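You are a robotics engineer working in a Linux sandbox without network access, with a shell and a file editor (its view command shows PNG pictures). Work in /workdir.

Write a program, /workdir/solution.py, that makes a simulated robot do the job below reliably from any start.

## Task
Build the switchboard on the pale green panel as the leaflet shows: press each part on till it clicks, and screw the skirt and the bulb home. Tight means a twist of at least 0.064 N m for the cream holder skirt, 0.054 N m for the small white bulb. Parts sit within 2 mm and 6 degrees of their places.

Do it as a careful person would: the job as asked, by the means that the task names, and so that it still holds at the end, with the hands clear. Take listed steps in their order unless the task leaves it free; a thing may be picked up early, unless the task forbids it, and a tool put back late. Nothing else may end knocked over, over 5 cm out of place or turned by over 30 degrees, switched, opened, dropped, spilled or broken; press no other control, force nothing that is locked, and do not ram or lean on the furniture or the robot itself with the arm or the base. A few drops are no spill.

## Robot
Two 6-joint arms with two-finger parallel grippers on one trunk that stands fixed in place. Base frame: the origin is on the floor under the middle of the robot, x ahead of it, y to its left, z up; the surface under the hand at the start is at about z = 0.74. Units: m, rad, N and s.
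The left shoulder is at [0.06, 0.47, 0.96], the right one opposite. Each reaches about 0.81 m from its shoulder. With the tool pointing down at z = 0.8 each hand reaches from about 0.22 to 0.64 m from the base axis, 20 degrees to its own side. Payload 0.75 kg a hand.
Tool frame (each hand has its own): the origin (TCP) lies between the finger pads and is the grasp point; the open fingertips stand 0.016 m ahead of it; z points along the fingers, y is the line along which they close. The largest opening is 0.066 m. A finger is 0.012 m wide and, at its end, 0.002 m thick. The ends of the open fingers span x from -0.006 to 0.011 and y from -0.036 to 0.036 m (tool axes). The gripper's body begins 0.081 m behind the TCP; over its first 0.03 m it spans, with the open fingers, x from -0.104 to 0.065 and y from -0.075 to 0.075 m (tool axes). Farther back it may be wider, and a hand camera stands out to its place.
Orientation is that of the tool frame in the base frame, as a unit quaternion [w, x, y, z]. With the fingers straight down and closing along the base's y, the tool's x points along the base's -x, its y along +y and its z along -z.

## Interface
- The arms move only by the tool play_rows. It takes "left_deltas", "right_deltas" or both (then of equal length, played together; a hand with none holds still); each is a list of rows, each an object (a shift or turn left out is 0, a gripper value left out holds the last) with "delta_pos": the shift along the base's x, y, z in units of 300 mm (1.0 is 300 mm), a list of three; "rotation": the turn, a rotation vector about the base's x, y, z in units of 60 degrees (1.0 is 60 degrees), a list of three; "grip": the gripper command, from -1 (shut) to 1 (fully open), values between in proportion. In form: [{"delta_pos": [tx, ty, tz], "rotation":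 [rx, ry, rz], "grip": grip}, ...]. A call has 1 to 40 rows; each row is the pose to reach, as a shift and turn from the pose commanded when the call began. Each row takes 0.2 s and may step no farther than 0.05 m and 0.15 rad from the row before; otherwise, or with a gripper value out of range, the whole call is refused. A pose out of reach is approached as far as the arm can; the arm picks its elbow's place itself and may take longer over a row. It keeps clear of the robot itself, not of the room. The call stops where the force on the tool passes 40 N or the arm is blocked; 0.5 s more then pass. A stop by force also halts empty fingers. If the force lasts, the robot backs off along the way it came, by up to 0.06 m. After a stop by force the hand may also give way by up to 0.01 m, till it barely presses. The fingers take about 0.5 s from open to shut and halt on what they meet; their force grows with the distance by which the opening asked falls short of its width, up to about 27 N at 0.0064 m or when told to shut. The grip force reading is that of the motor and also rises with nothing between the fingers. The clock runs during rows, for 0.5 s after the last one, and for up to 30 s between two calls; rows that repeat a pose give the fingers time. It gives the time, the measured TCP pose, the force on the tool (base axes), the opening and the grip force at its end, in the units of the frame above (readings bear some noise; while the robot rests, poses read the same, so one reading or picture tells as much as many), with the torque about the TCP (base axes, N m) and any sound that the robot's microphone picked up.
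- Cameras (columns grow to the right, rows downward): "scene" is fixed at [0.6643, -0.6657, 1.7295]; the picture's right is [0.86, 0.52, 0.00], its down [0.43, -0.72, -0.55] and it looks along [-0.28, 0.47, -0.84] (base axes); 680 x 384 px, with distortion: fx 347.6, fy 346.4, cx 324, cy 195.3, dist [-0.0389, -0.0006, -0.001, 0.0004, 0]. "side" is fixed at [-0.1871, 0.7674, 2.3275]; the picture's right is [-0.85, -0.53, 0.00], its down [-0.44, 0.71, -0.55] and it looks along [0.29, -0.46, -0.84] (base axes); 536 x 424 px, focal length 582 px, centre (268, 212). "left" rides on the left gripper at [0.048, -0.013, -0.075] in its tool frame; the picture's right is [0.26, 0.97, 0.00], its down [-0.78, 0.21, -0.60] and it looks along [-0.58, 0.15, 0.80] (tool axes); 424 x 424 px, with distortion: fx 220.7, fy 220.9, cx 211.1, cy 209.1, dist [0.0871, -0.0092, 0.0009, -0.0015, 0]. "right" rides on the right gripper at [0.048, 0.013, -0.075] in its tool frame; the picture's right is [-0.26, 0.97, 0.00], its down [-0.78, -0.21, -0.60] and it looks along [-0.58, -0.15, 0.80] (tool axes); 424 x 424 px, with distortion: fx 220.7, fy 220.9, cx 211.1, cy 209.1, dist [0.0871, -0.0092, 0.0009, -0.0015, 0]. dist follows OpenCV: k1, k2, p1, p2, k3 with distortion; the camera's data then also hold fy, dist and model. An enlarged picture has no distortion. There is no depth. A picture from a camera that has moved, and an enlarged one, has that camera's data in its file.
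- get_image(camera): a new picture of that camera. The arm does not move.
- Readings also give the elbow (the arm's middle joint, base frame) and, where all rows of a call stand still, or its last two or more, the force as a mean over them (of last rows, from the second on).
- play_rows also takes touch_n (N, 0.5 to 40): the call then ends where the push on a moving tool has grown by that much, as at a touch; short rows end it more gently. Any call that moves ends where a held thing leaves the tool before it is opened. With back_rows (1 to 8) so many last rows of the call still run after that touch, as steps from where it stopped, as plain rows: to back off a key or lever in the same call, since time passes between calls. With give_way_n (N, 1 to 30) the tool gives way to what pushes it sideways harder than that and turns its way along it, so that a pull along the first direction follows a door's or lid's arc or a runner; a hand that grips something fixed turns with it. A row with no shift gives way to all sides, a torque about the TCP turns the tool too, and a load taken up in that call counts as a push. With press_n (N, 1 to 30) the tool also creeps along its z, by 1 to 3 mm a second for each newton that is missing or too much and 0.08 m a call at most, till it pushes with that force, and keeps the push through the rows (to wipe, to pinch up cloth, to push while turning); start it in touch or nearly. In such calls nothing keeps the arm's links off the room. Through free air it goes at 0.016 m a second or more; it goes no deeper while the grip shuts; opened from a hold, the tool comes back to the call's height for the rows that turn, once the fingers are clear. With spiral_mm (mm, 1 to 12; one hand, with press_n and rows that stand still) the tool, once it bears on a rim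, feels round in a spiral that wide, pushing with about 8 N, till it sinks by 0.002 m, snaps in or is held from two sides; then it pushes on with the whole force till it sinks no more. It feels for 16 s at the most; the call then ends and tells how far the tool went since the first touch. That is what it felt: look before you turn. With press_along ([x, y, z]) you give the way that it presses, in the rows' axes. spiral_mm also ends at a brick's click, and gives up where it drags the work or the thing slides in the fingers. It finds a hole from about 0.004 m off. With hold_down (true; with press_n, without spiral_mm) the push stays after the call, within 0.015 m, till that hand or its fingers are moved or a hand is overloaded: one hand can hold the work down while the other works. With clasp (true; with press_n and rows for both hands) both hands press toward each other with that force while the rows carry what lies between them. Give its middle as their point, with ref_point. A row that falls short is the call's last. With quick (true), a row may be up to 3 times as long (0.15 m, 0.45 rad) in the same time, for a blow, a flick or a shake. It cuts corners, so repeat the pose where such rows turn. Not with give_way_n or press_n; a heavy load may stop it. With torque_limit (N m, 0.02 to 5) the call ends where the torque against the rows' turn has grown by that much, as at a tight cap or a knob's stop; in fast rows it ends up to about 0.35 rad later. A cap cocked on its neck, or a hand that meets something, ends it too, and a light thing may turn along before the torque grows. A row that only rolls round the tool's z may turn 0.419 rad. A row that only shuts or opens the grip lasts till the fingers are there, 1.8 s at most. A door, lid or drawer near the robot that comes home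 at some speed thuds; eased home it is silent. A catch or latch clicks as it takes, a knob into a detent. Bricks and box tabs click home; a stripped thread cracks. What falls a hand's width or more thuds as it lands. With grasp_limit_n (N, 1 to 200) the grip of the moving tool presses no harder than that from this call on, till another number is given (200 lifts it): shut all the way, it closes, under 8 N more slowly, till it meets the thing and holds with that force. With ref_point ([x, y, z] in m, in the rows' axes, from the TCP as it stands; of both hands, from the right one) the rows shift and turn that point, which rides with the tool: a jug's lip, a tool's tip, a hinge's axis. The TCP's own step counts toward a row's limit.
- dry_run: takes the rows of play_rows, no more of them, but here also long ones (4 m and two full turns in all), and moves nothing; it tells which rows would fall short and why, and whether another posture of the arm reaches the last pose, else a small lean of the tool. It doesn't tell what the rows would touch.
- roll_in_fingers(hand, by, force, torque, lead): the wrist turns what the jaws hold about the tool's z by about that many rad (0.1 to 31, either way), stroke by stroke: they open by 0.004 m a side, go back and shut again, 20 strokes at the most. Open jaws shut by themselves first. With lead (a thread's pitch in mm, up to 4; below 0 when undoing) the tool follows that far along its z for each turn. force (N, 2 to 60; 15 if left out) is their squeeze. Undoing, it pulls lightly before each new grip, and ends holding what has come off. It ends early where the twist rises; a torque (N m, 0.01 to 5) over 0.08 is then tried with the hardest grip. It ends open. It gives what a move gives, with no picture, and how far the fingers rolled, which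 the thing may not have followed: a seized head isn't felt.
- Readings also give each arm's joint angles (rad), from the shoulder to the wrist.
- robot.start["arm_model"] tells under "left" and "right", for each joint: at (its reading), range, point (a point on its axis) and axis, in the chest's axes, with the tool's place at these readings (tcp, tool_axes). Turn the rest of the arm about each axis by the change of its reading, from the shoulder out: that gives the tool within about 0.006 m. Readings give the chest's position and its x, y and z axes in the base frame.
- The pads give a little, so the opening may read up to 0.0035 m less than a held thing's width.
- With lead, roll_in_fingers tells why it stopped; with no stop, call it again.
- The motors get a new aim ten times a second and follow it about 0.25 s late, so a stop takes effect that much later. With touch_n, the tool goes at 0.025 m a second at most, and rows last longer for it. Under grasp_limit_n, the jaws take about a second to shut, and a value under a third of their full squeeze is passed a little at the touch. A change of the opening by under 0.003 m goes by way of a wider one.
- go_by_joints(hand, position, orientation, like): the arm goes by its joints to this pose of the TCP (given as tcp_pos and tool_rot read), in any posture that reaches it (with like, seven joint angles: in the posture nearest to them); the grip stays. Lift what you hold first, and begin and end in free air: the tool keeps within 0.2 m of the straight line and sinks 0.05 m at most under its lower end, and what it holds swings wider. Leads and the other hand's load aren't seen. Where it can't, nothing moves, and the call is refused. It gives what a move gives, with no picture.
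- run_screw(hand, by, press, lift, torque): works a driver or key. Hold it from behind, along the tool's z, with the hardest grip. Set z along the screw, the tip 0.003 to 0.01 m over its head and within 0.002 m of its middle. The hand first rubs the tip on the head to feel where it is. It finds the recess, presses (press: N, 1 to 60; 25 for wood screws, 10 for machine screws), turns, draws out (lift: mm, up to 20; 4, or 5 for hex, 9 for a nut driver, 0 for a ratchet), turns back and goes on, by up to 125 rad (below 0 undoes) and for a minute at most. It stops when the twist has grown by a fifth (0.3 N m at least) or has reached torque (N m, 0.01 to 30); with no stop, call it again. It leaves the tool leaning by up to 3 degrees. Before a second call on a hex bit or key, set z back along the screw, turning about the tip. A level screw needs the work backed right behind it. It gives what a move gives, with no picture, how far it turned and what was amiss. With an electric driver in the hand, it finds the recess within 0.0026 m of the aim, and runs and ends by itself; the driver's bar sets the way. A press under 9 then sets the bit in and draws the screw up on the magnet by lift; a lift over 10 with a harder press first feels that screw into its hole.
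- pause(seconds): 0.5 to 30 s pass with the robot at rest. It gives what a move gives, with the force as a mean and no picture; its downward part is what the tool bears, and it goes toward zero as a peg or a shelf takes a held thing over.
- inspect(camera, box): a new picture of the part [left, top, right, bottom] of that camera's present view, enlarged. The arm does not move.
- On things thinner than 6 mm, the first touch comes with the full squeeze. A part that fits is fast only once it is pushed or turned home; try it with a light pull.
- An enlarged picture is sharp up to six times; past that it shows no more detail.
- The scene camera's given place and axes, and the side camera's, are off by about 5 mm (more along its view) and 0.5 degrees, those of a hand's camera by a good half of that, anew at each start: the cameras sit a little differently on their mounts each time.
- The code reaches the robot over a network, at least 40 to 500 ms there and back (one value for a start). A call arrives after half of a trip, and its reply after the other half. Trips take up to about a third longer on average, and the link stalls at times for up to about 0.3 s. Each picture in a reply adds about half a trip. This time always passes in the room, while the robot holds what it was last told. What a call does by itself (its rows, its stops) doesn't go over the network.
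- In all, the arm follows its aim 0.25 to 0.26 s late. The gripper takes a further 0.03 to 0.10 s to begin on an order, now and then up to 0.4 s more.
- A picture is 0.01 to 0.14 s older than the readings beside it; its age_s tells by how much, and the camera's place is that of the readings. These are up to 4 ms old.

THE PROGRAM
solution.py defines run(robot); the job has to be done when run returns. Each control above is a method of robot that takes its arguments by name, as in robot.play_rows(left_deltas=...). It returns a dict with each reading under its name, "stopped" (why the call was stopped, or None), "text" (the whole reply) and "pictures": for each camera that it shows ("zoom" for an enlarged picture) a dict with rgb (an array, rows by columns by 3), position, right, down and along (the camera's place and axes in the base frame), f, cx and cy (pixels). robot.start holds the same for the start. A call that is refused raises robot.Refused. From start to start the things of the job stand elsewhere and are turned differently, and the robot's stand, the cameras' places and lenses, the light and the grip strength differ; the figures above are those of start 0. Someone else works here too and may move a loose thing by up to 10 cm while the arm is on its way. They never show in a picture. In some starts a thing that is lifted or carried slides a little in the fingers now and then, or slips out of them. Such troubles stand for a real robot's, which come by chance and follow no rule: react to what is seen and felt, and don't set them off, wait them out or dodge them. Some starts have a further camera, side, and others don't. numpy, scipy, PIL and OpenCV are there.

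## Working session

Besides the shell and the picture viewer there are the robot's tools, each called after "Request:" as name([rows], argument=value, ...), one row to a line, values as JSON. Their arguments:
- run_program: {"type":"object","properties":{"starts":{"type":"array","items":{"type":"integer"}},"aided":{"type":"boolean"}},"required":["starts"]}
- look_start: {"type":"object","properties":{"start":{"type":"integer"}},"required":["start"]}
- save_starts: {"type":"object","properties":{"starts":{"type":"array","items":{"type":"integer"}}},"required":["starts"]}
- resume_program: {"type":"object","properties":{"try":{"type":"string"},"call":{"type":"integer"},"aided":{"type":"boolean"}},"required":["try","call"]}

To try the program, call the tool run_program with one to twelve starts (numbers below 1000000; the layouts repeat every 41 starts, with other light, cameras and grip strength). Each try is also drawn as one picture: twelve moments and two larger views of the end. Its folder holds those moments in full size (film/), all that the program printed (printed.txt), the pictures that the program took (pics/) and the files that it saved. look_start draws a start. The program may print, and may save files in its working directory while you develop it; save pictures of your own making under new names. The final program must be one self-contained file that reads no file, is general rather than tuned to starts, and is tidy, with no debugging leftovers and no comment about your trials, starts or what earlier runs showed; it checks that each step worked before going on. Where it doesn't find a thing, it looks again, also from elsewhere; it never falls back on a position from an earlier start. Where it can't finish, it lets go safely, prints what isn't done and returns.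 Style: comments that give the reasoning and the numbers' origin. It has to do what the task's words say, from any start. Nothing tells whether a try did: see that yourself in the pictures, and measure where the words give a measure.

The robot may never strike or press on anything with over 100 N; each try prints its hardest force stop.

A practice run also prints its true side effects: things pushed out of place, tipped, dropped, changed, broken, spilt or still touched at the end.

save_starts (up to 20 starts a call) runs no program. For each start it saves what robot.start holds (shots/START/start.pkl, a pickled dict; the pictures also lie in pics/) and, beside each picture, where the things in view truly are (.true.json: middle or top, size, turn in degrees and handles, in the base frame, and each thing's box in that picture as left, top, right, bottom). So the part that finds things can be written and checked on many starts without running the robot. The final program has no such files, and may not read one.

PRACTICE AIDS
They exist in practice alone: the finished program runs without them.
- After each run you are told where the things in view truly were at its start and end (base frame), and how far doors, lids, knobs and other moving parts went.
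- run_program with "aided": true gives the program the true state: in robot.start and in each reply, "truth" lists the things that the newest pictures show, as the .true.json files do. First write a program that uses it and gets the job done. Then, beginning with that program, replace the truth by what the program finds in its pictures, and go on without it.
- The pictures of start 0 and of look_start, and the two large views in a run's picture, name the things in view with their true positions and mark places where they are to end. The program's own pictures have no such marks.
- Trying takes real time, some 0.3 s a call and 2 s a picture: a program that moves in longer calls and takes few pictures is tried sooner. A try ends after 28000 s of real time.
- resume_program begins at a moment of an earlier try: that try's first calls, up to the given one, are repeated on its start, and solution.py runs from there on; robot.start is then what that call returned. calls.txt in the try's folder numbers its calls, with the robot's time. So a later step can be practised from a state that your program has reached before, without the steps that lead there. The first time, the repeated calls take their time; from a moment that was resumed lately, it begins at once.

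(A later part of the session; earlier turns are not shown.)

```bash
cd /workdir && cat src/a_geometry.py src/b_arm.py
```

```text
import collections
import itertools

import cv2
import numpy as np
from scipy.optimize import least_squares
from scipy.spatial.transform import Rotation

MM = 0.001
DEG = np.pi / 180
UP = np.array([0.0, 0.0, 1.0])


# ---------------------------------------------------------------------------------------------
# Poses and pictures
# ---------------------------------------------------------------------------------------------

def spin(axis, angle):
    """Turn about the x (0), y (1) or z (2) axis; `angle` may be an array."""
    angle = np.asarray(angle, float)
    i, j = (axis + 1) % 3, (axis + 2) % 3
    m = np.zeros(angle.shape + (3, 3))
    m[..., axis, axis] = 1
    m[..., i, i] = m[..., j, j] = np.cos(angle)
    m[..., j, i] = np.sin(angle)
    m[..., i, j] = -m[..., j, i]
    return m


def turn(vector):
    return Rotation.from_rotvec(vector).as_matrix()


def turn_vector(matrix):
    return Rotation.from_matrix(matrix).as_rotvec()


def frame(rotation=np.eye(3), position=(0, 0, 0)):
    """4 x 4 pose; both arguments may carry leading array axes."""
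    rotation, position = np.asarray(rotation, float), np.asarray(position, float)
    t = np.zeros(np.broadcast_shapes(rotation.shape[:-2], position.shape[:-1]) + (4, 4))
    t[..., :3, :3], t[..., :3, 3], t[..., 3, 3] = rotation, position, 1
    return t


def inverse(t):
    back = np.swapaxes(t[..., :3, :3], -1, -2)
    return frame(back, -(back @ t[..., :3, 3:])[..., 0])


def carry(t, points):
    """Points (n x 3) taken through one pose or through a stack of poses."""
    return np.asarray(points, float) @ np.swapaxes(t[..., :3, :3], -1, -2) + t[..., None, :3, 3]


def carry_faces(t, faces):
    return carry(t, faces.reshape(-1, 3)).reshape(-1, 4, 3)


def shifted(t, offset):
    return frame(t[..., :3, :3], t[..., :3, 3] + offset)


def unit(v):
    v = np.asarray(v, float)
    return v / np.maximum(np.linalg.norm(v, axis=-1, keepdims=True), 1e-12)


def angle_between(a, b):
    return np.arccos(np.clip(np.sum(unit(a) * unit(b), -1), -1, 1))


def gap(a, b):
    """Distance and angle from one pose to another."""
    return (np.linalg.norm(a[:3, 3] - b[:3, 3]),
            np.linalg.norm(turn_vector(a[:3, :3] @ b[:3, :3].T)))


def blend(a, b, share):
    rotation = turn(share * turn_vector(b[:3, :3] @ a[:3, :3].T)) @ a[:3, :3]
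    return frame(rotation, a[:3, 3] + share * (b[:3, 3] - a[:3, 3]))


def camera_pose(picture):
    u, _, vt = np.linalg.svd(np.array([picture[k] for k in ("right", "down", "along")]).T)
    return frame(u @ vt, picture["position"])


class View:
    """An enlarged picture (these have no distortion) with the pose of its camera."""

    def __init__(self, picture, pose):
        self.rgb = np.asarray(picture["rgb"])
        self.f = float(picture["f"])
        self.centre = np.array([picture["cx"], picture["cy"]], float)
        self.size = np.array(self.rgb.shape[1::-1])
        self.pose = pose

    @property
    def eye(self):
        return self.pose[:3, 3]

    def project(self, points):
        """Pixels and depths of points in the base frame."""
        c = (points - self.eye) @ self.pose[:3, :3]
        depth = np.maximum(c[..., 2], 1e-4)
        return c[..., :2] * (self.f / depth)[..., None] + self.centre, depth

    def contains(self, pixels, margin=0):
        return ((pixels >= margin) & (pixels <= self.size - 1 - margin)).all(-1)

    def rays(self, pixels):
        flat = (np.asarray(pixels, float) - self.centre) / self.f
        return np.concatenate([flat, np.ones_like(flat[..., :1])], -1) @ self.pose[:3, :3].T

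    def on_level(self, pixels, z):
        """Where the pixels' rays meet the level plane at height z."""
        rays = self.rays(pixels)
        return self.eye + rays * ((z - self.eye[2]) / np.minimum(rays[..., 2], -1e-6))[..., None]
# ---------------------------------------------------------------------------------------------
# The arms
# ---------------------------------------------------------------------------------------------

# Link lengths from robot.start["arm_model"]. The left arm is the right one with joints 1, 4 and
# 6 counted the other way round, so one set of formulas serves both.
UPPER_ARM, ELBOW_BEND = np.hypot(0.06, 0.3), np.arctan2(0.06, 0.3)
FOREARM, HAND = 0.3, 0.1998
# The joints' ranges, less room for calibration offsets and lag. The elbow and the wrist pitch
# also keep off their straight positions, where friction alone reads as 40 N.
JOINT_LOW = np.array([-2.9, -1.7, 0.74, -2.9, 0.25, -2.9])
JOINT_HIGH = np.array([2.9, 1.21, 2.9, 2.9, 2.1, 2.9])
# Friction and the arm's weight leave each joint off its aim: by the first row after it has moved
# forward, by the second after it has moved back. Small steps to and fro show these figures,
# which only start the running estimate in Arm.
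LAG = np.array([[-0.14, 0.37, 0.2, -0.11, -0.08, -0.08], [0.14, 2.8, 0.7, 0.11, 0.2, 0.08]]) * DEG
# The arm trembles as it moves, so in steps smaller than these a joint lags less than that.
TREMBLE = np.array([0.05, 0.02, 0.15, 0.15, 0.18, 0.12]) * DEG
# The servos' stiffness in N m a radian: pressing on the board showed about 290 for the shoulder,
# and the others stand to it as is usual for this kind of arm.
STIFFNESS = np.array([45, 290, 250, 11, 40, 11])
DOWNWARD = np.diag([-1.0, 1.0, -1.0])
FULL_OPENING = 0.066


def forward(q, shoulder):
    """Tool pose(s) at joint angles q."""
    q = np.moveaxis(np.asarray(q, float), -1, 0)
    upper, fore = q[1] + ELBOW_BEND, q[1] + q[2]
    out = UPPER_ARM * np.sin(upper) + FOREARM * np.sin(fore)
    wrist = np.stack([out * np.cos(q[0]), out * np.sin(q[0]),
                      UPPER_ARM * np.cos(upper) + FOREARM * np.cos(fore)], -1)
    rotation = spin(2, q[0]) @ spin(1, fore) @ spin(2, q[3]) @ spin(1, q[4]) @ spin(2, q[5])
    return frame(rotation, shoulder + wrist + HAND * rotation[..., 2])


def backward(tool, shoulder):
    """Joint angles (elbow up, wrist pitched down) for tool pose(s); too far gives a straight arm."""
    x, y, z = np.moveaxis(tool[..., :3, 3] - HAND * tool[..., :3, 2] - shoulder, -1, 0)
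    cosine = (x * x + y * y + z * z - UPPER_ARM ** 2 - FOREARM ** 2) / (2 * UPPER_ARM * FOREARM)
    elbow = np.arccos(np.clip(cosine, -1, 1))
    upper = (np.arctan2(np.hypot(x, y), z)
             - np.arctan2(FOREARM * np.sin(elbow), UPPER_ARM + FOREARM * np.cos(elbow)))
    waist = np.arctan2(y, x)
    m = np.swapaxes(spin(2, waist) @ spin(1, upper + elbow), -1, -2) @ tool[..., :3, :3]
    return np.stack([waist, upper - ELBOW_BEND, elbow + ELBOW_BEND,
                     np.arctan2(m[..., 1, 2], m[..., 0, 2]),
                     np.arccos(np.clip(m[..., 2, 2], -1, 1)),
                     np.arctan2(m[..., 2, 1], -m[..., 2, 0])], -1)


def grip_for(opening):
    return float(np.clip(2 * opening / FULL_OPENING - 1, -1, 1))


class Trouble(Exception):
    """A step has gone wrong in a way that another try may put right."""


class Missing(Trouble):
    """A part is not in the seat that it was put in."""


class Arm:
    """One arm, addressed in true joint angles: the readings plus the calibrated offsets."""

    def __init__(self, robot, name):
        self.robot, self.name = robot, name
        self.side = 1 if name == "left" else -1
        start = robot.start
        self.shoulder = np.array(start["arm_model"][name]["point"][1]) + start["chest position"]
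        self.lens, self.snaps, self.pops = start["pictures"][name], 0, 0
        self.note(start)
        self.given_mount = inverse(self.read_pose) @ camera_pose(self.lens)
        self.mount = self.given_mount
        self.offsets = np.zeros(6)
        self.base = np.eye(4)
        self.aim = self.read.copy()
        self.grip = 1.0
        self.lag = LAG.copy()

    def note(self, reply):
        """Take over the readings of a reply."""
        def value(key):
            return np.array(reply[f"{self.name}_{key}"], float)

        rotation = Rotation.from_quat(np.roll(value("tool_rot"), -1)).as_matrix()
        self.read_pose = frame(rotation, value("tcp_pos"))
        self.read = backward(self.read_pose, self.shoulder)
        self.force, self.torque = value("ft_force"), value("wrist_torque")
        self.width, self.squeeze = float(value("width")), float(value("finger_force"))
        self.reply = reply
        self.listen(reply)

    def listen(self, reply):
        """A catch snaps as it takes, and pops as it lets go."""
        heard = " ".join(line for line in reply["text"].splitlines() if line.startswith("heard"))
        self.snaps += heard.count("snap")
        self.pops += heard.count("pop")

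    # ----- kinematics

    @property
    def q(self):
        return self.read + self.offsets

    @property
    def pose(self):
        return self.pose_at(self.q)

    def pose_at(self, q):
        return self.base @ forward(q, self.shoulder)

    def joints_for(self, tool):
        return backward(inverse(self.base) @ tool, self.shoulder)

    def room(self, q):
        """How far (rad) joint angles are from the nearest limit; below 0 they are out of range."""
        read = q - self.offsets
        return np.minimum(read - JOINT_LOW, JOINT_HIGH - read).min(-1)

    def jacobian(self, q):
        here, moved = self.pose_at(q), self.pose_at(q + 1e-6 * np.eye(6))
        return np.hstack([moved[:, :3, 3] - here[:3, 3],
                          turn_vector(moved[:, :3, :3] @ here[:3, :3].T)]).T / 1e-6

    # ----- moving

    def play(self, aims, grips=None, **options):
        """Send the joint aims as rows, splitting steps that are too long for one row."""
        grips = [self.grip] * len(aims) if grips is None else grips
        steps, last = [], self.aim
        for aim, grip in zip(aims, grips):
            distance, angle = gap(forward(last, self.shoulder), forward(aim, self.shoulder))
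            count = int(max(distance / 0.046, angle / 0.138)) + 1
            steps += [(last + (aim - last) * (k + 1) / count, grip) for k in range(count)]
            last = aim
        for first in range(0, len(steps), 40):
            origin, rows = forward(self.aim, self.shoulder), []
            for aim, grip in steps[first:first + 40]:
                tool = forward(aim, self.shoulder)
                rotation = turn_vector(tool[:3, :3] @ origin[:3, :3].T)
                rows.append({"delta_pos": ((tool[:3, 3] - origin[:3, 3]) / 0.3).tolist(),
                             "rotation": (rotation / (60 * DEG)).tolist(), "grip": float(grip)})
            self.note(self.robot.play_rows(**{f"{self.name}_deltas": rows}, **options))
            self.aim, self.grip = aim, grip
            if self.reply["stopped"]:
                # The robot has dropped the rest of the rows; it now aims about where it is.
                self.aim = self.read.copy()
                return self.reply["stopped"]
            if "out of reach" in self.reply["text"]:
                # The rows fell short, so the robot's aim is no longer known: set it afresh.
                self.jump(self.q)
                return "out of reach"
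        return None

    def lag_after(self, ways):
        """The lag of joints that have moved forward (1), back (-1) or not at all (0)."""
        return (self.lag[0] * (1 + ways) + self.lag[1] * (1 - ways)) / 2

    def aims_for(self, path):
        """Aims that lead each joint by its lag, and the way each joint moves last."""
        aims, last, ways = [], self.q, np.zeros(6)
        for q in path:
            ways, last = np.clip(ways + (q - last) / TREMBLE, -1, 1), q
            aims.append(q - self.offsets - self.lag_after(ways))
        return aims, ways

    def follow(self, path, rest=1, opening=None, free=True):
        """Go along true joint angles, then stand still for `rest` rows.

        A move through free air also tells how the joints lag in this posture.
        """
        aims, ways = self.aims_for(path)
        aims += [aims[-1]] * rest
        stopped = self.play(aims, None if opening is None else [grip_for(opening)] * len(aims))
        if stopped:
            raise Trouble(stopped)
        if free and rest:
            # About half of each surprise is mere tremble. The shoulder's band is so wide that
            # a move shows only the edge it has run along.
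            shares = np.full((2, 6), 0.35)
            shares[:, 1] = 0.5 * (ways[1] == np.array([1, -1]))
            self.lag += shares * np.clip(self.read - self.aim - self.lag_after(ways), -0.8 * DEG, 0.8 * DEG)

    def joint_line(self, start, goal):
        """Joint angles from start to goal, a row apart."""
        fine = start + np.linspace(0, 1, 9)[:, None] * (goal - start)
        tools = self.pose_at(fine)
        distance, angle = np.max([gap(a, b) for a, b in zip(tools, tools[1:])], 0) * 8
        count = int(max(distance / 0.038, angle / 0.115, np.abs(goal - start).max() / 0.2)) + 1
        return [start + (goal - start) * (k + 1) / count for k in range(count)]

    def straight_line(self, start, goal, step=0.02):
        """Joint angles along a straight way of the tool."""
        distance, angle = gap(start, goal)
        count = int(max(distance / step, angle / 0.1)) + 1
        return list(self.joints_for(np.array([blend(start, goal, (k + 1) / count)
                                              for k in range(count)])))

    def move(self, goal, step=0.02, free=True):
        self.follow(self.straight_line(self.pose, goal, step), free=free)

    def open_to(self, opening, **options):
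        """Move the fingers alone; 0 shuts them on what is between them."""
        self.play([self.aim] * 2, [grip_for(opening)] * 2, **options)

    def relax(self):
        """Aim where the arm is, so that it pushes on nothing and won't spring when it lets go."""
        self.play([self.read - self.lag.mean(0)])

    def raised(self, q, height):
        """Joint angles with the tool higher. The shoulder alone does it, which always works."""
        out = np.linalg.norm((self.pose_at(q)[:3, 3] - self.shoulder)[:2])
        return q - np.eye(6)[1] * height / max(out, 0.25)

    def astray(self, goal, point=np.zeros(3)):
        """Where a point of the tool is, counted from where it is at the goal."""
        return carry(self.pose - goal, point[None])[0]

    def steer(self, goal, point=np.zeros(3), free=True):
        """A step of a few millimetres, in which the point's place on the level matters most."""
        pose, jacobian = self.pose, self.jacobian(self.q)
        jacobian[:3] += np.cross(jacobian[3:].T, pose[:3, :3] @ point).T
        error = np.r_[-self.astray(goal, point), turn_vector(goal[:3, :3] @ pose[:3, :3].T)]
        allowed = np.array([0.15 * MM, 0.15 * MM, 0.5 * MM, 0.5 * DEG, 0.5 * DEG, 0.3 * DEG])
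        # The elbow is the least exact joint, so it is spared. The shoulder overshoots when it
        # turns back, so it is held still unless the tool is much too low.
        for shoulder in (1.5, 1e-4):
            effort = np.diag(1 / (np.array([1.5, shoulder, 0.5, 1.5, 1.5, 1.5]) * DEG))
            step = np.linalg.lstsq(np.vstack([jacobian / allowed[:, None], effort]),
                                   np.r_[error / allowed, np.zeros(6)], rcond=None)[0]
            if not -0.3 * DEG < step[1] < 0.03 * DEG:
                break
        self.follow([self.q + step], free=free)

    def settle(self, goal, point=np.zeros(3), within=0.7 * MM, tries=4):
        """Work off what friction left of the way, to `within` on the level and 1.5 mm in height."""
        for _ in range(tries):
            left = self.astray(goal, point)
            if np.linalg.norm(left[:2]) < within and -3 * MM < left[2] < 1.5 * MM and gap(self.pose, goal)[1] < 1.2 * DEG:
                break
            self.steer(goal, point)
        return np.linalg.norm(self.astray(goal, point))

    def jump(self, q):
        """Go by the robot's own joint move, after which the aim is known exactly."""
        aim = q - self.offsets
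        tool = forward(aim, self.shoulder)
        like = np.insert(aim * [-self.side, 1, 1, -self.side, 1, -self.side], 2, 0)
        orientation = np.roll(Rotation.from_matrix(tool[:3, :3]).as_quat(), 1)
        self.note(self.robot.go_by_joints(hand=self.name, position=tool[:3, 3].tolist(),
                                          orientation=orientation.tolist(), like=like.tolist()))
        self.aim = aim

    # ----- looking

    def look(self, points=None, margin=1.15):
        """An enlarged picture round the given points (the whole view without them)."""
        size = self.lens["rgb"].shape[0]
        middle, half = np.full(2, size / 2), size / 2
        if points is not None:
            c = carry(inverse(self.pose @ self.mount), points)
            flat = np.clip(c[:, :2] / np.maximum(c[:, 2:], 1e-3), -1.2, 1.2)
            r2 = (flat ** 2).sum(1, keepdims=True)
            k1, k2 = self.lens["dist"][:2]
            pixels = (flat * (1 + k1 * r2 + k2 * r2 ** 2) * self.lens["f"]
                      + [self.lens["cx"], self.lens["cy"]]).clip(0, size)
            # Enlarging more than six times adds no detail.
            half = np.clip(np.ptp(pixels, axis=0).max() / 2 * margin, size / 12, size / 2)
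            middle = np.clip((pixels.min(0) + pixels.max(0)) / 2, half, size - half)
        box = np.clip(np.round(np.r_[middle - half, middle + half]), 0, size).astype(int)
        reply = self.robot.inspect(camera=self.name, box=box.tolist())
        picture = reply["pictures"]["zoom"]
        self.listen(reply)
        read = backward(camera_pose(picture) @ inverse(self.given_mount), self.shoulder)
        view = View(picture, self.pose_at(read + self.offsets) @ self.mount)
        view.read, view.tool, view.width = read, self.pose_at(read + self.offsets), self.width
        view.screens, view.doubt = carry_faces(view.tool, finger_faces(self.width)), 1.0 * MM
        return view
```

```bash
cd /workdir && cat src/c_panel.py src/d_shapes.py src/d_table.py
```

```text
# ---------------------------------------------------------------------------------------------
# The panel, and the calibration of the arms on it
# ---------------------------------------------------------------------------------------------

# Panel frame: origin on the top face at the first switch's seat, x away from the robot, y to
# its left. Each seat has a dark dot in its middle; their places come from a bundle adjustment
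# of close pictures.
SEATS = {"switch 1": (0, 0), "switch 2": (0, -38), "switch 3": (0, -76), "regulator": (-6, -129),
         "outlet base": (-6, -198), "bush 1": (-45, -19), "bush 2": (-45, -59),
         "breaker": (78, -4), "white base": (78, -52), "brown base": (78, -96),
         "lamp body": (85, -131), "holder": (78, -190)}
DOTS = np.array([(x, y, 0) for x, y in SEATS.values()]) * MM
TABLE_Z, BOARD_Z, PANEL_Z = 0.740, 0.749, 0.763


def find_dots(view):
    """Sub-pixel middles of the dark, elliptic spots that lie on pale green."""
    rgb = view.rgb.astype(np.float32)
    green = cv2.GaussianBlur(rgb[..., 1], (0, 0), 0.6)
    around = cv2.morphologyEx(green, cv2.MORPH_CLOSE, np.ones((31, 31), np.uint8))
    dark = (green < 0.62 * around).astype(np.uint8)
    count, labels, stats, _ = cv2.connectedComponentsWithStats(dark, connectivity=4)
    found = []
    for k in range(1, count):
        x, y, w, h, area = stats[k]
        if not 10 <= area <= 800 or not view.contains(np.array([[x, y], [x + w, y + h]]), 3).all():
            continue
        window = np.s_[y - 3:y + h + 3, x - 3:x + w + 3]
        spot = (labels[window] == k).astype(np.uint8)
        spread = np.linalg.eigvalsh(np.cov(np.nonzero(spot)) + np.eye(2) / 12)
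        if area < 0.93 * 4 * np.pi * np.sqrt(spread.prod()) or spread[1] > 7 * spread[0]:
            continue
        grown = cv2.dilate(spot, np.ones((3, 3), np.uint8))
        ring = cv2.dilate(grown, np.ones((3, 3), np.uint8)) > grown
        red_ring, green_ring, _ = rgb[window][ring].mean(0)
        bright, deep = 0.9 * np.median(green[window][ring]), 1.1 * np.median(green[window][spot > 0])
        if green_ring < 0.97 * red_ring or bright <= deep:
            continue
        weight = np.clip((bright - green[window]) / (bright - deep), 0, 1) * grown
        rows, columns = np.mgrid[window]
        found.append(np.array([(columns * weight).sum(), (rows * weight).sum()]) / weight.sum())
    return np.array(found).reshape(-1, 2)


def match_dots(view):
    """Which dots the view shows, and at which pixels; None for fewer than six."""
    pixels = find_dots(view)
    if len(pixels) < 6:
        return None
    # An uncalibrated camera sees the panel's plane shifted and a little skewed: try each pair
    # of a spot and a dot as the anchor, then let an affine map take up the skew.
    seen, best = view.on_level(pixels, PANEL_Z)[:, :2], None
    padded = np.c_[seen, np.ones(len(seen))]
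    for spot, dot, yaw in itertools.product(seen, DOTS[:, :2], (0, -0.15, 0.15)):
        guess = (seen - spot) @ spin(2, yaw)[:2, :2] + dot
        for tolerance in (9 * MM, 8 * MM, 4 * MM, 2.5 * MM):
            distance = np.linalg.norm(guess[:, None] - DOTS[:, :2], axis=2)
            near, ids = distance.min(1) < tolerance, distance.argmin(1)
            if near.sum() < 5:
                break
            affine = np.linalg.lstsq(padded[near], DOTS[ids[near], :2], rcond=None)[0]
            guess = padded @ affine
        else:
            plain = np.abs(np.linalg.svd(affine[:2])[1] - 1).max() < 0.2
            if plain and len(set(ids[near])) == near.sum() > (len(best[0]) if best else 5):
                best = ids[near], pixels[near]
    return best


def calibrate(sightings):
    """Fit the arms' errors and the panel's pose to sightings (arm, view, dot ids, pixels).

    Joint offsets, the camera's seat on the hand and a small tilt of each arm's foot explain
    the pictures to about 0.3 mm. Gives the panel's pose and the misfit that remains.
    """
    arms = list({id(s[0]): s[0] for s in sightings}.values())
    origin = np.mean([(v.on_level(px, PANEL_Z) - DOTS[ids]).mean(0) for _, v, ids, px in sightings], 0)
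    # Expected sizes of the errors, from the robot's description: joints, mount, foot.
    scale = np.r_[[0.035] * 6, [0.003] * 3, [0.005] * 3, [0.01] * 2, [0.002] * 3]

    def apply(x):
        for arm, errors in zip(arms, x[3:].reshape(len(arms), -1) * scale):
            arm.offsets = errors[:6]
            arm.mount = frame(turn(errors[9:12]), errors[6:9]) @ arm.given_mount
            tilt = turn([*errors[12:14], 0])
            arm.base = frame(tilt, arm.shoulder - tilt @ arm.shoulder + errors[14:])
        return frame(spin(2, 0.1 * x[2]), origin + [0.05 * x[0], 0.05 * x[1], 0])

    def misfit(x):
        dots, parts = carry(apply(x), DOTS), []
        for arm, view, ids, pixels in sightings:
            view.tool = arm.pose_at(view.read + arm.offsets)
            view.pose = view.tool @ arm.mount
            projected, depth = view.project(dots[ids])
            parts.append(((projected - pixels) * depth[:, None] / view.f).ravel())
        return np.concatenate(parts)

    fit = least_squares(lambda x: np.r_[misfit(x) / (0.5 * MM), x],
                        np.zeros(3 + len(arms) * len(scale)), loss="soft_l1", f_scale=2)
    return apply(fit.x), 1.5 * np.median(np.abs(misfit(fit.x)))
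# ---------------------------------------------------------------------------------------------
# Shapes
# ---------------------------------------------------------------------------------------------

def loft(loops):
    """The flat faces (band, face, 4, 3) between loops of corners that are given in mm."""
    low, high = np.array(loops[:-1]) * MM, np.array(loops[1:]) * MM
    return np.stack([low, np.roll(low, -1, 1), np.roll(high, -1, 1), high], 2)


def sweep(rings, at=(0, 0)):
    """Flat faces through a list of rings, from the middle of the underside to that of the top.

    A ring is (radius, z) or (half length, half width, z) in mm. A word among them names the
    colour of the faces that follow. Gives corners (band, face, 4, 3), colours and roundness.
    """
    loops, colours, rounded = [], [], False
    for ring in rings:
        if isinstance(ring, str):
            colour = ring
            continue
        rounded = len(ring) == 2
        angles = np.arange(24) * np.pi / 12
        outline = (np.c_[np.cos(angles), np.sin(angles)] * 1.004 if rounded
                   else np.array([(1, 1), (-1, 1), (-1, -1), (1, -1)]))
        loops.append(np.c_[outline * np.maximum(ring[:-1], 1e-3) + at, np.full(len(outline), ring[-1])])
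        colours.append(colour)
    return loft(loops), colours[1:], rounded


def face_normals(faces):
    """Normals as long as the faces' areas."""
    return np.cross(faces[..., 2, :] - faces[..., 0, :], faces[..., 3, :] - faces[..., 1, :]) / 2


def hidden(points, eye, faces, slack=0.6 * MM):
    """Which points lie behind one of the faces, as seen from the eye."""
    corners, normals = faces - eye, face_normals(faces)
    level = (corners[:, 0] * normals).sum(1)
    corners, normals, level = corners[level < 0], normals[level < 0], level[level < 0]
    rays = (points - eye) - slack * unit(points - eye)
    behind = rays @ normals.T < level
    for k in range(4):
        behind &= rays @ np.cross(corners[:, k], corners[:, k - 1]).T >= 0
    return behind.any(1)


def spread_directions(count):
    k = np.arange(count) + 0.5
    z, angle = 1 - 2 * k / count, k * np.pi * (3 - 5 ** 0.5)
    return np.c_[np.sqrt(1 - z * z) * np.cos(angle), np.sqrt(1 - z * z) * np.sin(angle), z]


DIRECTIONS = spread_directions(160)


class Shape:
    """A part's surface, sampled along its edges and over its faces. z is up when it is seated."""

    def __init__(self, *sweeps):
        self.rounded = sweeps[0][2]
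        self.faces = np.vstack([s[0].reshape(-1, 4, 3) for s in sweeps])
        self.corners = np.unique(self.faces.reshape(-1, 3), axis=0)
        self.low, self.high = self.corners.min(0), self.corners.max(0)
        self.middle = (self.low + self.high) / 2
        self.radius = np.linalg.norm(self.corners - self.middle, axis=1).max()
        self.sweeps = sweeps
        self.sample_edges()

    def sample_edges(self):
        edges = []
        for faces, colours, rounded in self.sweeps:
            normals = unit(face_normals(faces))
            for band, k in np.ndindex(faces.shape[:2]):
                a, b, _, d = faces[band, k]
                here, beside, below = normals[band, k], normals[band, k - 1], normals[max(band - 1, 0), k]
                # How plainly an edge shows when the faces on both sides are seen: fully where
                # the colour changes, faintly at a crease, not at all on a smooth bend.
                painted = band == 0 or colours[band] != colours[band - 1]
                edges.append((a, b, here, below, 1.0 if painted else 0.4 * (here @ below < 0.85)))
                edges.append((a, d, here, beside, 0.4 * (not rounded and here @ beside < 0.85)))
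        samples = []
        for a, b, *rest in edges:
            length = np.linalg.norm(b - a)
            count = int(length / (2.2 * MM) + 0.8)
            samples += [(a + (b - a) * (k + 0.5) / count, unit(b - a), length / count, *rest)
                        for k in range(count)]
        (self.edge_points, self.edge_ways, self.edge_lengths, self.normals_a, self.normals_b,
         self.edge_marks) = map(np.array, zip(*samples))

    def sample_faces(self, count=220):
        """Spots of equal area, and how large each of them looks from each of the DIRECTIONS."""
        colours = np.concatenate([np.repeat(s[1], s[0].shape[1]) for s in self.sweeps])
        normals = face_normals(self.faces)
        areas = np.linalg.norm(normals, axis=1)
        k = np.arange(count) + 0.5
        place = np.interp(k / count * areas.sum(), np.r_[0, np.cumsum(areas)], np.arange(len(areas) + 1))
        which, u, v = place.astype(int), place[:, None] % 1, (k[:, None] * 0.618034) % 1
        a, b, c, d = np.moveaxis(self.faces[which], 1, 0)
        # Faces narrow toward one side, so the way across is warped to keep the spots even.
        near, far = (np.linalg.norm(e, axis=1, keepdims=True) for e in (b - a, c - d))
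        v = v * (near + far) / (near + np.sqrt(near ** 2 + v * (far ** 2 - near ** 2)))
        self.spots = (a + (b - a) * u) * (1 - v) + (d + (c - d) * u) * v
        self.spot_normals, self.spot_colours = unit(normals[which]), colours[which]
        self.spot_sizes = np.array([
            np.maximum(self.spot_normals @ way, 0) * ~hidden(self.spots, way, self.faces, 0.05 * MM)
            for way in DIRECTIONS]) * areas.sum() / count

    def outline(self, eye):
        """The edge samples that show from an eye in the shape's frame, and how plainly."""
        rays = eye - self.edge_points
        front_a, front_b = (rays * self.normals_a).sum(1) > 0, (rays * self.normals_b).sum(1) > 0
        marks = np.where(front_a != front_b, 1.0, self.edge_marks * front_a)
        ids = np.flatnonzero(marks)
        lifted = self.edge_points[ids] + 0.1 * MM * (self.normals_a[ids] + self.normals_b[ids])
        ids = ids[~hidden(lifted, eye, self.faces)]
        return ids, marks[ids]


class Solid:
    """A box, or an upright cylinder, in the base frame."""

    def __init__(self, pose, low, high, rounded=False):
        low, high = np.array(low, float), np.array(high, float)
        self.pose = pose @ frame(position=(low + high) / 2)
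        self.half, self.rounded = (high - low) / 2, rounded

    def distance(self, points):
        """Signed distance of each point from the surface."""
        local = np.abs((points - self.pose[:3, 3]) @ self.pose[:3, :3])
        if self.rounded:
            beyond = np.stack([np.hypot(local[..., 0], local[..., 1]) - self.half[0],
                               local[..., 2] - self.half[2]], -1)
        else:
            beyond = local - self.half
        outside = np.maximum(beyond, 0)
        return np.sqrt(np.einsum("...i,...i", outside, outside)) + np.minimum(beyond.max(-1), 0)


def finger_section(z):
    """A finger's edges in x and its inner and outer face beyond half the opening, in mm.

    Measured in the other hand's pictures: the fingers are wedges, and their inner faces lean
    so that the tips meet first.
    """
    heights = [-77, -60, -49, -34, 16]
    return (np.interp(z, heights, [-22, -25, -29, -22, -2.5]),
            np.interp(z, heights, [22, 25, 28, 18, 7.5]),
            np.interp(z, heights, [6, 6, 5, 4, 0]), np.interp(z, heights, [28, 28, 27, 25, 1.5]))


def finger_faces(opening, margin=1.5):
    """Both fingers in the tool frame, grown by a margin in mm, as faces that hide things."""
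    loops = []
    for z in (-60, -49, -34, 16 + margin):
        left, right, inner, outer = np.array(finger_section(z)) + margin * np.array([-1, 1, -1, 1])
        loops.append([(right, outer, z), (left, outer, z), (left, inner, z), (right, inner, z)])
    one = loft(loops).reshape(-1, 4, 3) + [0, opening / 2, 0]
    return np.vstack([one, one[:, ::-1] * [1, -1, 1]])
# ---------------------------------------------------------------------------------------------
# The parts
# ---------------------------------------------------------------------------------------------

def screw(x, y, z, radius):
    return sweep(["brass", (radius, z + 0.3), (0, z + 0.5)], (x, y))


def plate(colour, x, y, z, *half):
    return sweep([colour, (*half, z + 0.1), (*np.zeros(len(half)), z + 0.11)], (x, y))


class Kind:
    """A sort of part.

    `folds` tells how many turns about z leave it the same, `bands` (half length, half width,
    from z, to z; the best first) where the fingers hold it, `blocks` what takes up room, and
    `tilts` the angles by which it may lie tipped over sideways. All lengths in mm.
    """

    def __init__(self, sweeps, folds, bands, blocks, tilts=(90,)):
        self.shape = Shape(*sweeps)
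        self.shape.sample_faces()
        self.colour = sweeps[0][1][1]
        self.turns = frame(spin(2, np.arange(folds) * 2 * np.pi / folds))
        self.bands, self.blocks = np.atleast_2d(bands) * MM, np.array(blocks) * MM
        self.rests = [np.eye(3)] + [spin(0, tilt * DEG) for tilt in tilts]

    def solids(self, pose):
        return [Solid(pose, (-x, -y, low), (x, y, high), self.shape.rounded)
                for x, y, low, high in self.blocks]


def fuse_base(colour):
    return Kind([sweep([colour, (0, 0, 0), (24.9, 11.4, 0), (26.9, 13.4, 2), (26.9, 13.4, 19),
                        (22.9, 9.3, 19), (20.9, 7.3, 17), (20.9, 7.3, 8), (0, 0, 8)]),
                 screw(24.9, 0, 19, 1.8), screw(-24.9, 0, 19, 1.8)],
                2, (26.9, 13.4, 2, 19), [(26.9, 13.4, 0, 19)], (90, 180))


def fuse_carrier(colour):
    return Kind([sweep([colour, (0, 0, 0), (18.6, 5, 0), (20.6, 7, 2), (20.6, 7, 11), (21.9, 11.4, 11.01),
                        (21.9, 11.4, 24), (19.9, 9.4, 26), (0, 0, 26)])],
                2, (21.9, 11.4, 11, 24), [(20.6, 7, 0, 11), (21.9, 11.4, 11, 26)], (90, 64, 180))


def part_kinds():
    """The parts' shapes, as fitted to close pictures of them. x runs along the long side."""
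    sides = (1, -1)
    return {
        "breaker": Kind(
            [sweep(["black", (0, 0, 0), (27.8, 13.8, 0), (29.8, 15.8, 2), (29.8, 15.8, 25.4),
                    (28.3, 14.3, 26.8), (12.9, 12.9, 26.8), (12.9, 12.9, 33), (10.9, 10.9, 35),
                    (3.7, 7.9, 35), "red", (3.7, 7.9, 41.4), (2.7, 6.7, 43), (0, 0, 43)]),
             *(screw(22 * a, 7 * b, 26.8, 2.6) for a in sides for b in sides)],
            2, (29.8, 15.8, 2, 25), [(29.8, 15.8, 0, 27), (13, 13, 27, 43)]),
        "white base": fuse_base("white"), "brown base": fuse_base("brown"),
        "white carrier": fuse_carrier("white"), "brown carrier": fuse_carrier("brown"),
        "switch": Kind(
            [sweep(["cream", (0, 0, 0), (20.2, 10.1, 0), (21.8, 11.9, 1.8), (21.8, 11.9, 17.3),
                    (20.2, 10.1, 19), (12.8, 6.9, 19), "blue", (12.8, 6.9, 22), (10.9, 4.9, 24), (0, 0, 24)])],
            2, (21.8, 11.9, 2, 17), [(21.8, 11.9, 0, 19), (13, 7, 19, 24)]),
        "bush": Kind(
            [sweep(["black", (0, 0), (5, 0), (7, 1.8), (7, 16), (6, 17), (3.5, 17), (3.5, 3), (0, 3)])],
            24, (6.8, 6.8, 2, 16), [(7, 7, 0, 17)], (90, 180)),
        "regulator": Kind(
            [sweep(["grey", (0, 0, 0), (20.8, 20.8, 0), (22.8, 22.8, 2), (22.8, 22.8, 22.2),
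                    (21.6, 21.6, 23.6), (0, 0, 23.6)]),
             sweep(["steel", (3, 23.6), (3, 32), (1, 34), (0, 34)])],
            4, (22.8, 22.8, 2, 22), [(22.8, 22.8, 0, 24), (3, 3, 24, 34)]),
        "lamp body": Kind(
            [sweep(["black", (0, 0), (7, 0), (8.8, 1.8), (8.8, 17), (5.6, 17),
                    "steel", (5.6, 23), (3.8, 25), (0, 25)])],
            24, (8.9, 8.9, 2, 16.5), [(8.9, 8.9, 0, 17), (5.6, 5.6, 17, 25)]),
        "knob": Kind(
            [sweep(["black", (0, 10), (3.2, 10), (3.2, 2), (5.2, 0), (12.3, 0), (12.3, 13.7), (10.5, 16.2),
                    (7.5, 16.2), "steel", (0, 16.2)])],
            24, (12.3, 12.3, 0, 14), [(12.3, 12.3, 0, 16)], (90, 180)),
        "lens": Kind(
            [sweep(["red", (0, 8), (5.8, 8), (5.8, 2), (7.8, 0), (8.85, 0), (8.85, 12.7), (8.2, 14.4),
                    (6.5, 15.8), (3.5, 16.7), (0, 17)])],
            24, (9, 9, 0, 13), [(9, 9, 0, 17)], (90, 120, 180)),
        "holder": Kind(
            [sweep(["white", (0, 0), (25, 0), (27, 2), (27, 14), (13.8, 14), "brass", (15.7, 16), (15.7, 38.2),
                    (15.4, 38.2), (13.6, 36.1), (13.6, 16), "black", (4, 16), "brass", (0, 16)])],
            24, [(15.7, 15.7, 18, 36), (27, 27, 5, 14)],
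            [(27, 27, 0, 14), (15.7, 15.7, 14, 38.2)], (113, 180)),
        "outlet base": Kind(
            [sweep(["black", (0, 0, 0), (19.9, 19.9, 0), (21.8, 21.8, 1.9), (21.8, 21.8, 13),
                    (17.8, 17.8, 13), (17.8, 17.8, 18), (15.8, 15.8, 20), (0, 0, 20)]),
             *(plate("brass", 0, 9 * s, 20, 5, 3) for s in sides),
             *(screw(11 * s, 0, 20, 2.5) for s in sides)],
            2, (21.8, 21.8, 2, 13), [(21.8, 21.8, 0, 13), (17.8, 17.8, 13, 20)], (90, 180)),
        "skirt": Kind(
            [sweep(["cream", (18.5, 0), (22.8, 0), (20.9, 24.1), (20, 25), (16.5, 25), (16.5, 2), (18.5, 0)])],
            24, (22, 22, 5, 20), [(22.4, 22.4, 0, 25)], (94, 180)),
        "cover": Kind(
            [sweep(["white", (0, 0, 7), (18, 18, 7), (18, 18, 2), (20, 20, 0), (21.9, 21.9, 0),
                    (21.9, 21.9, 10.4), (20.4, 20.4, 12), (0, 0, 12)]),
             *(plate("black", 0, 6.4 * s, 12, 4, 1) for s in sides),
             *(plate("black", 0, 9.4 * s, 12, 2.6) for s in sides)],
            2, (21.9, 21.9, 0, 10.5), [(21.9, 21.9, 0, 12)], (90, 180)),
        "bulb": Kind(
            [sweep(["steel", (0, 0), (10, 0), (12.8, 2.1), (12.8, 20.6), "white", (14.7, 27.3), (20.1, 41.3),
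                    (22.1, 47.9), (22.4, 54.9), (20.2, 62.1), (15.4, 68.5), (8.6, 72.8), (0, 74.6)])],
            24, (22.5, 22.5, 46, 54.5), [(13, 13, 0, 26), (18, 18, 26, 36), (22.5, 22.5, 36, 64),
                                         (18, 18, 64, 74.6)], (79,)),
    }
```

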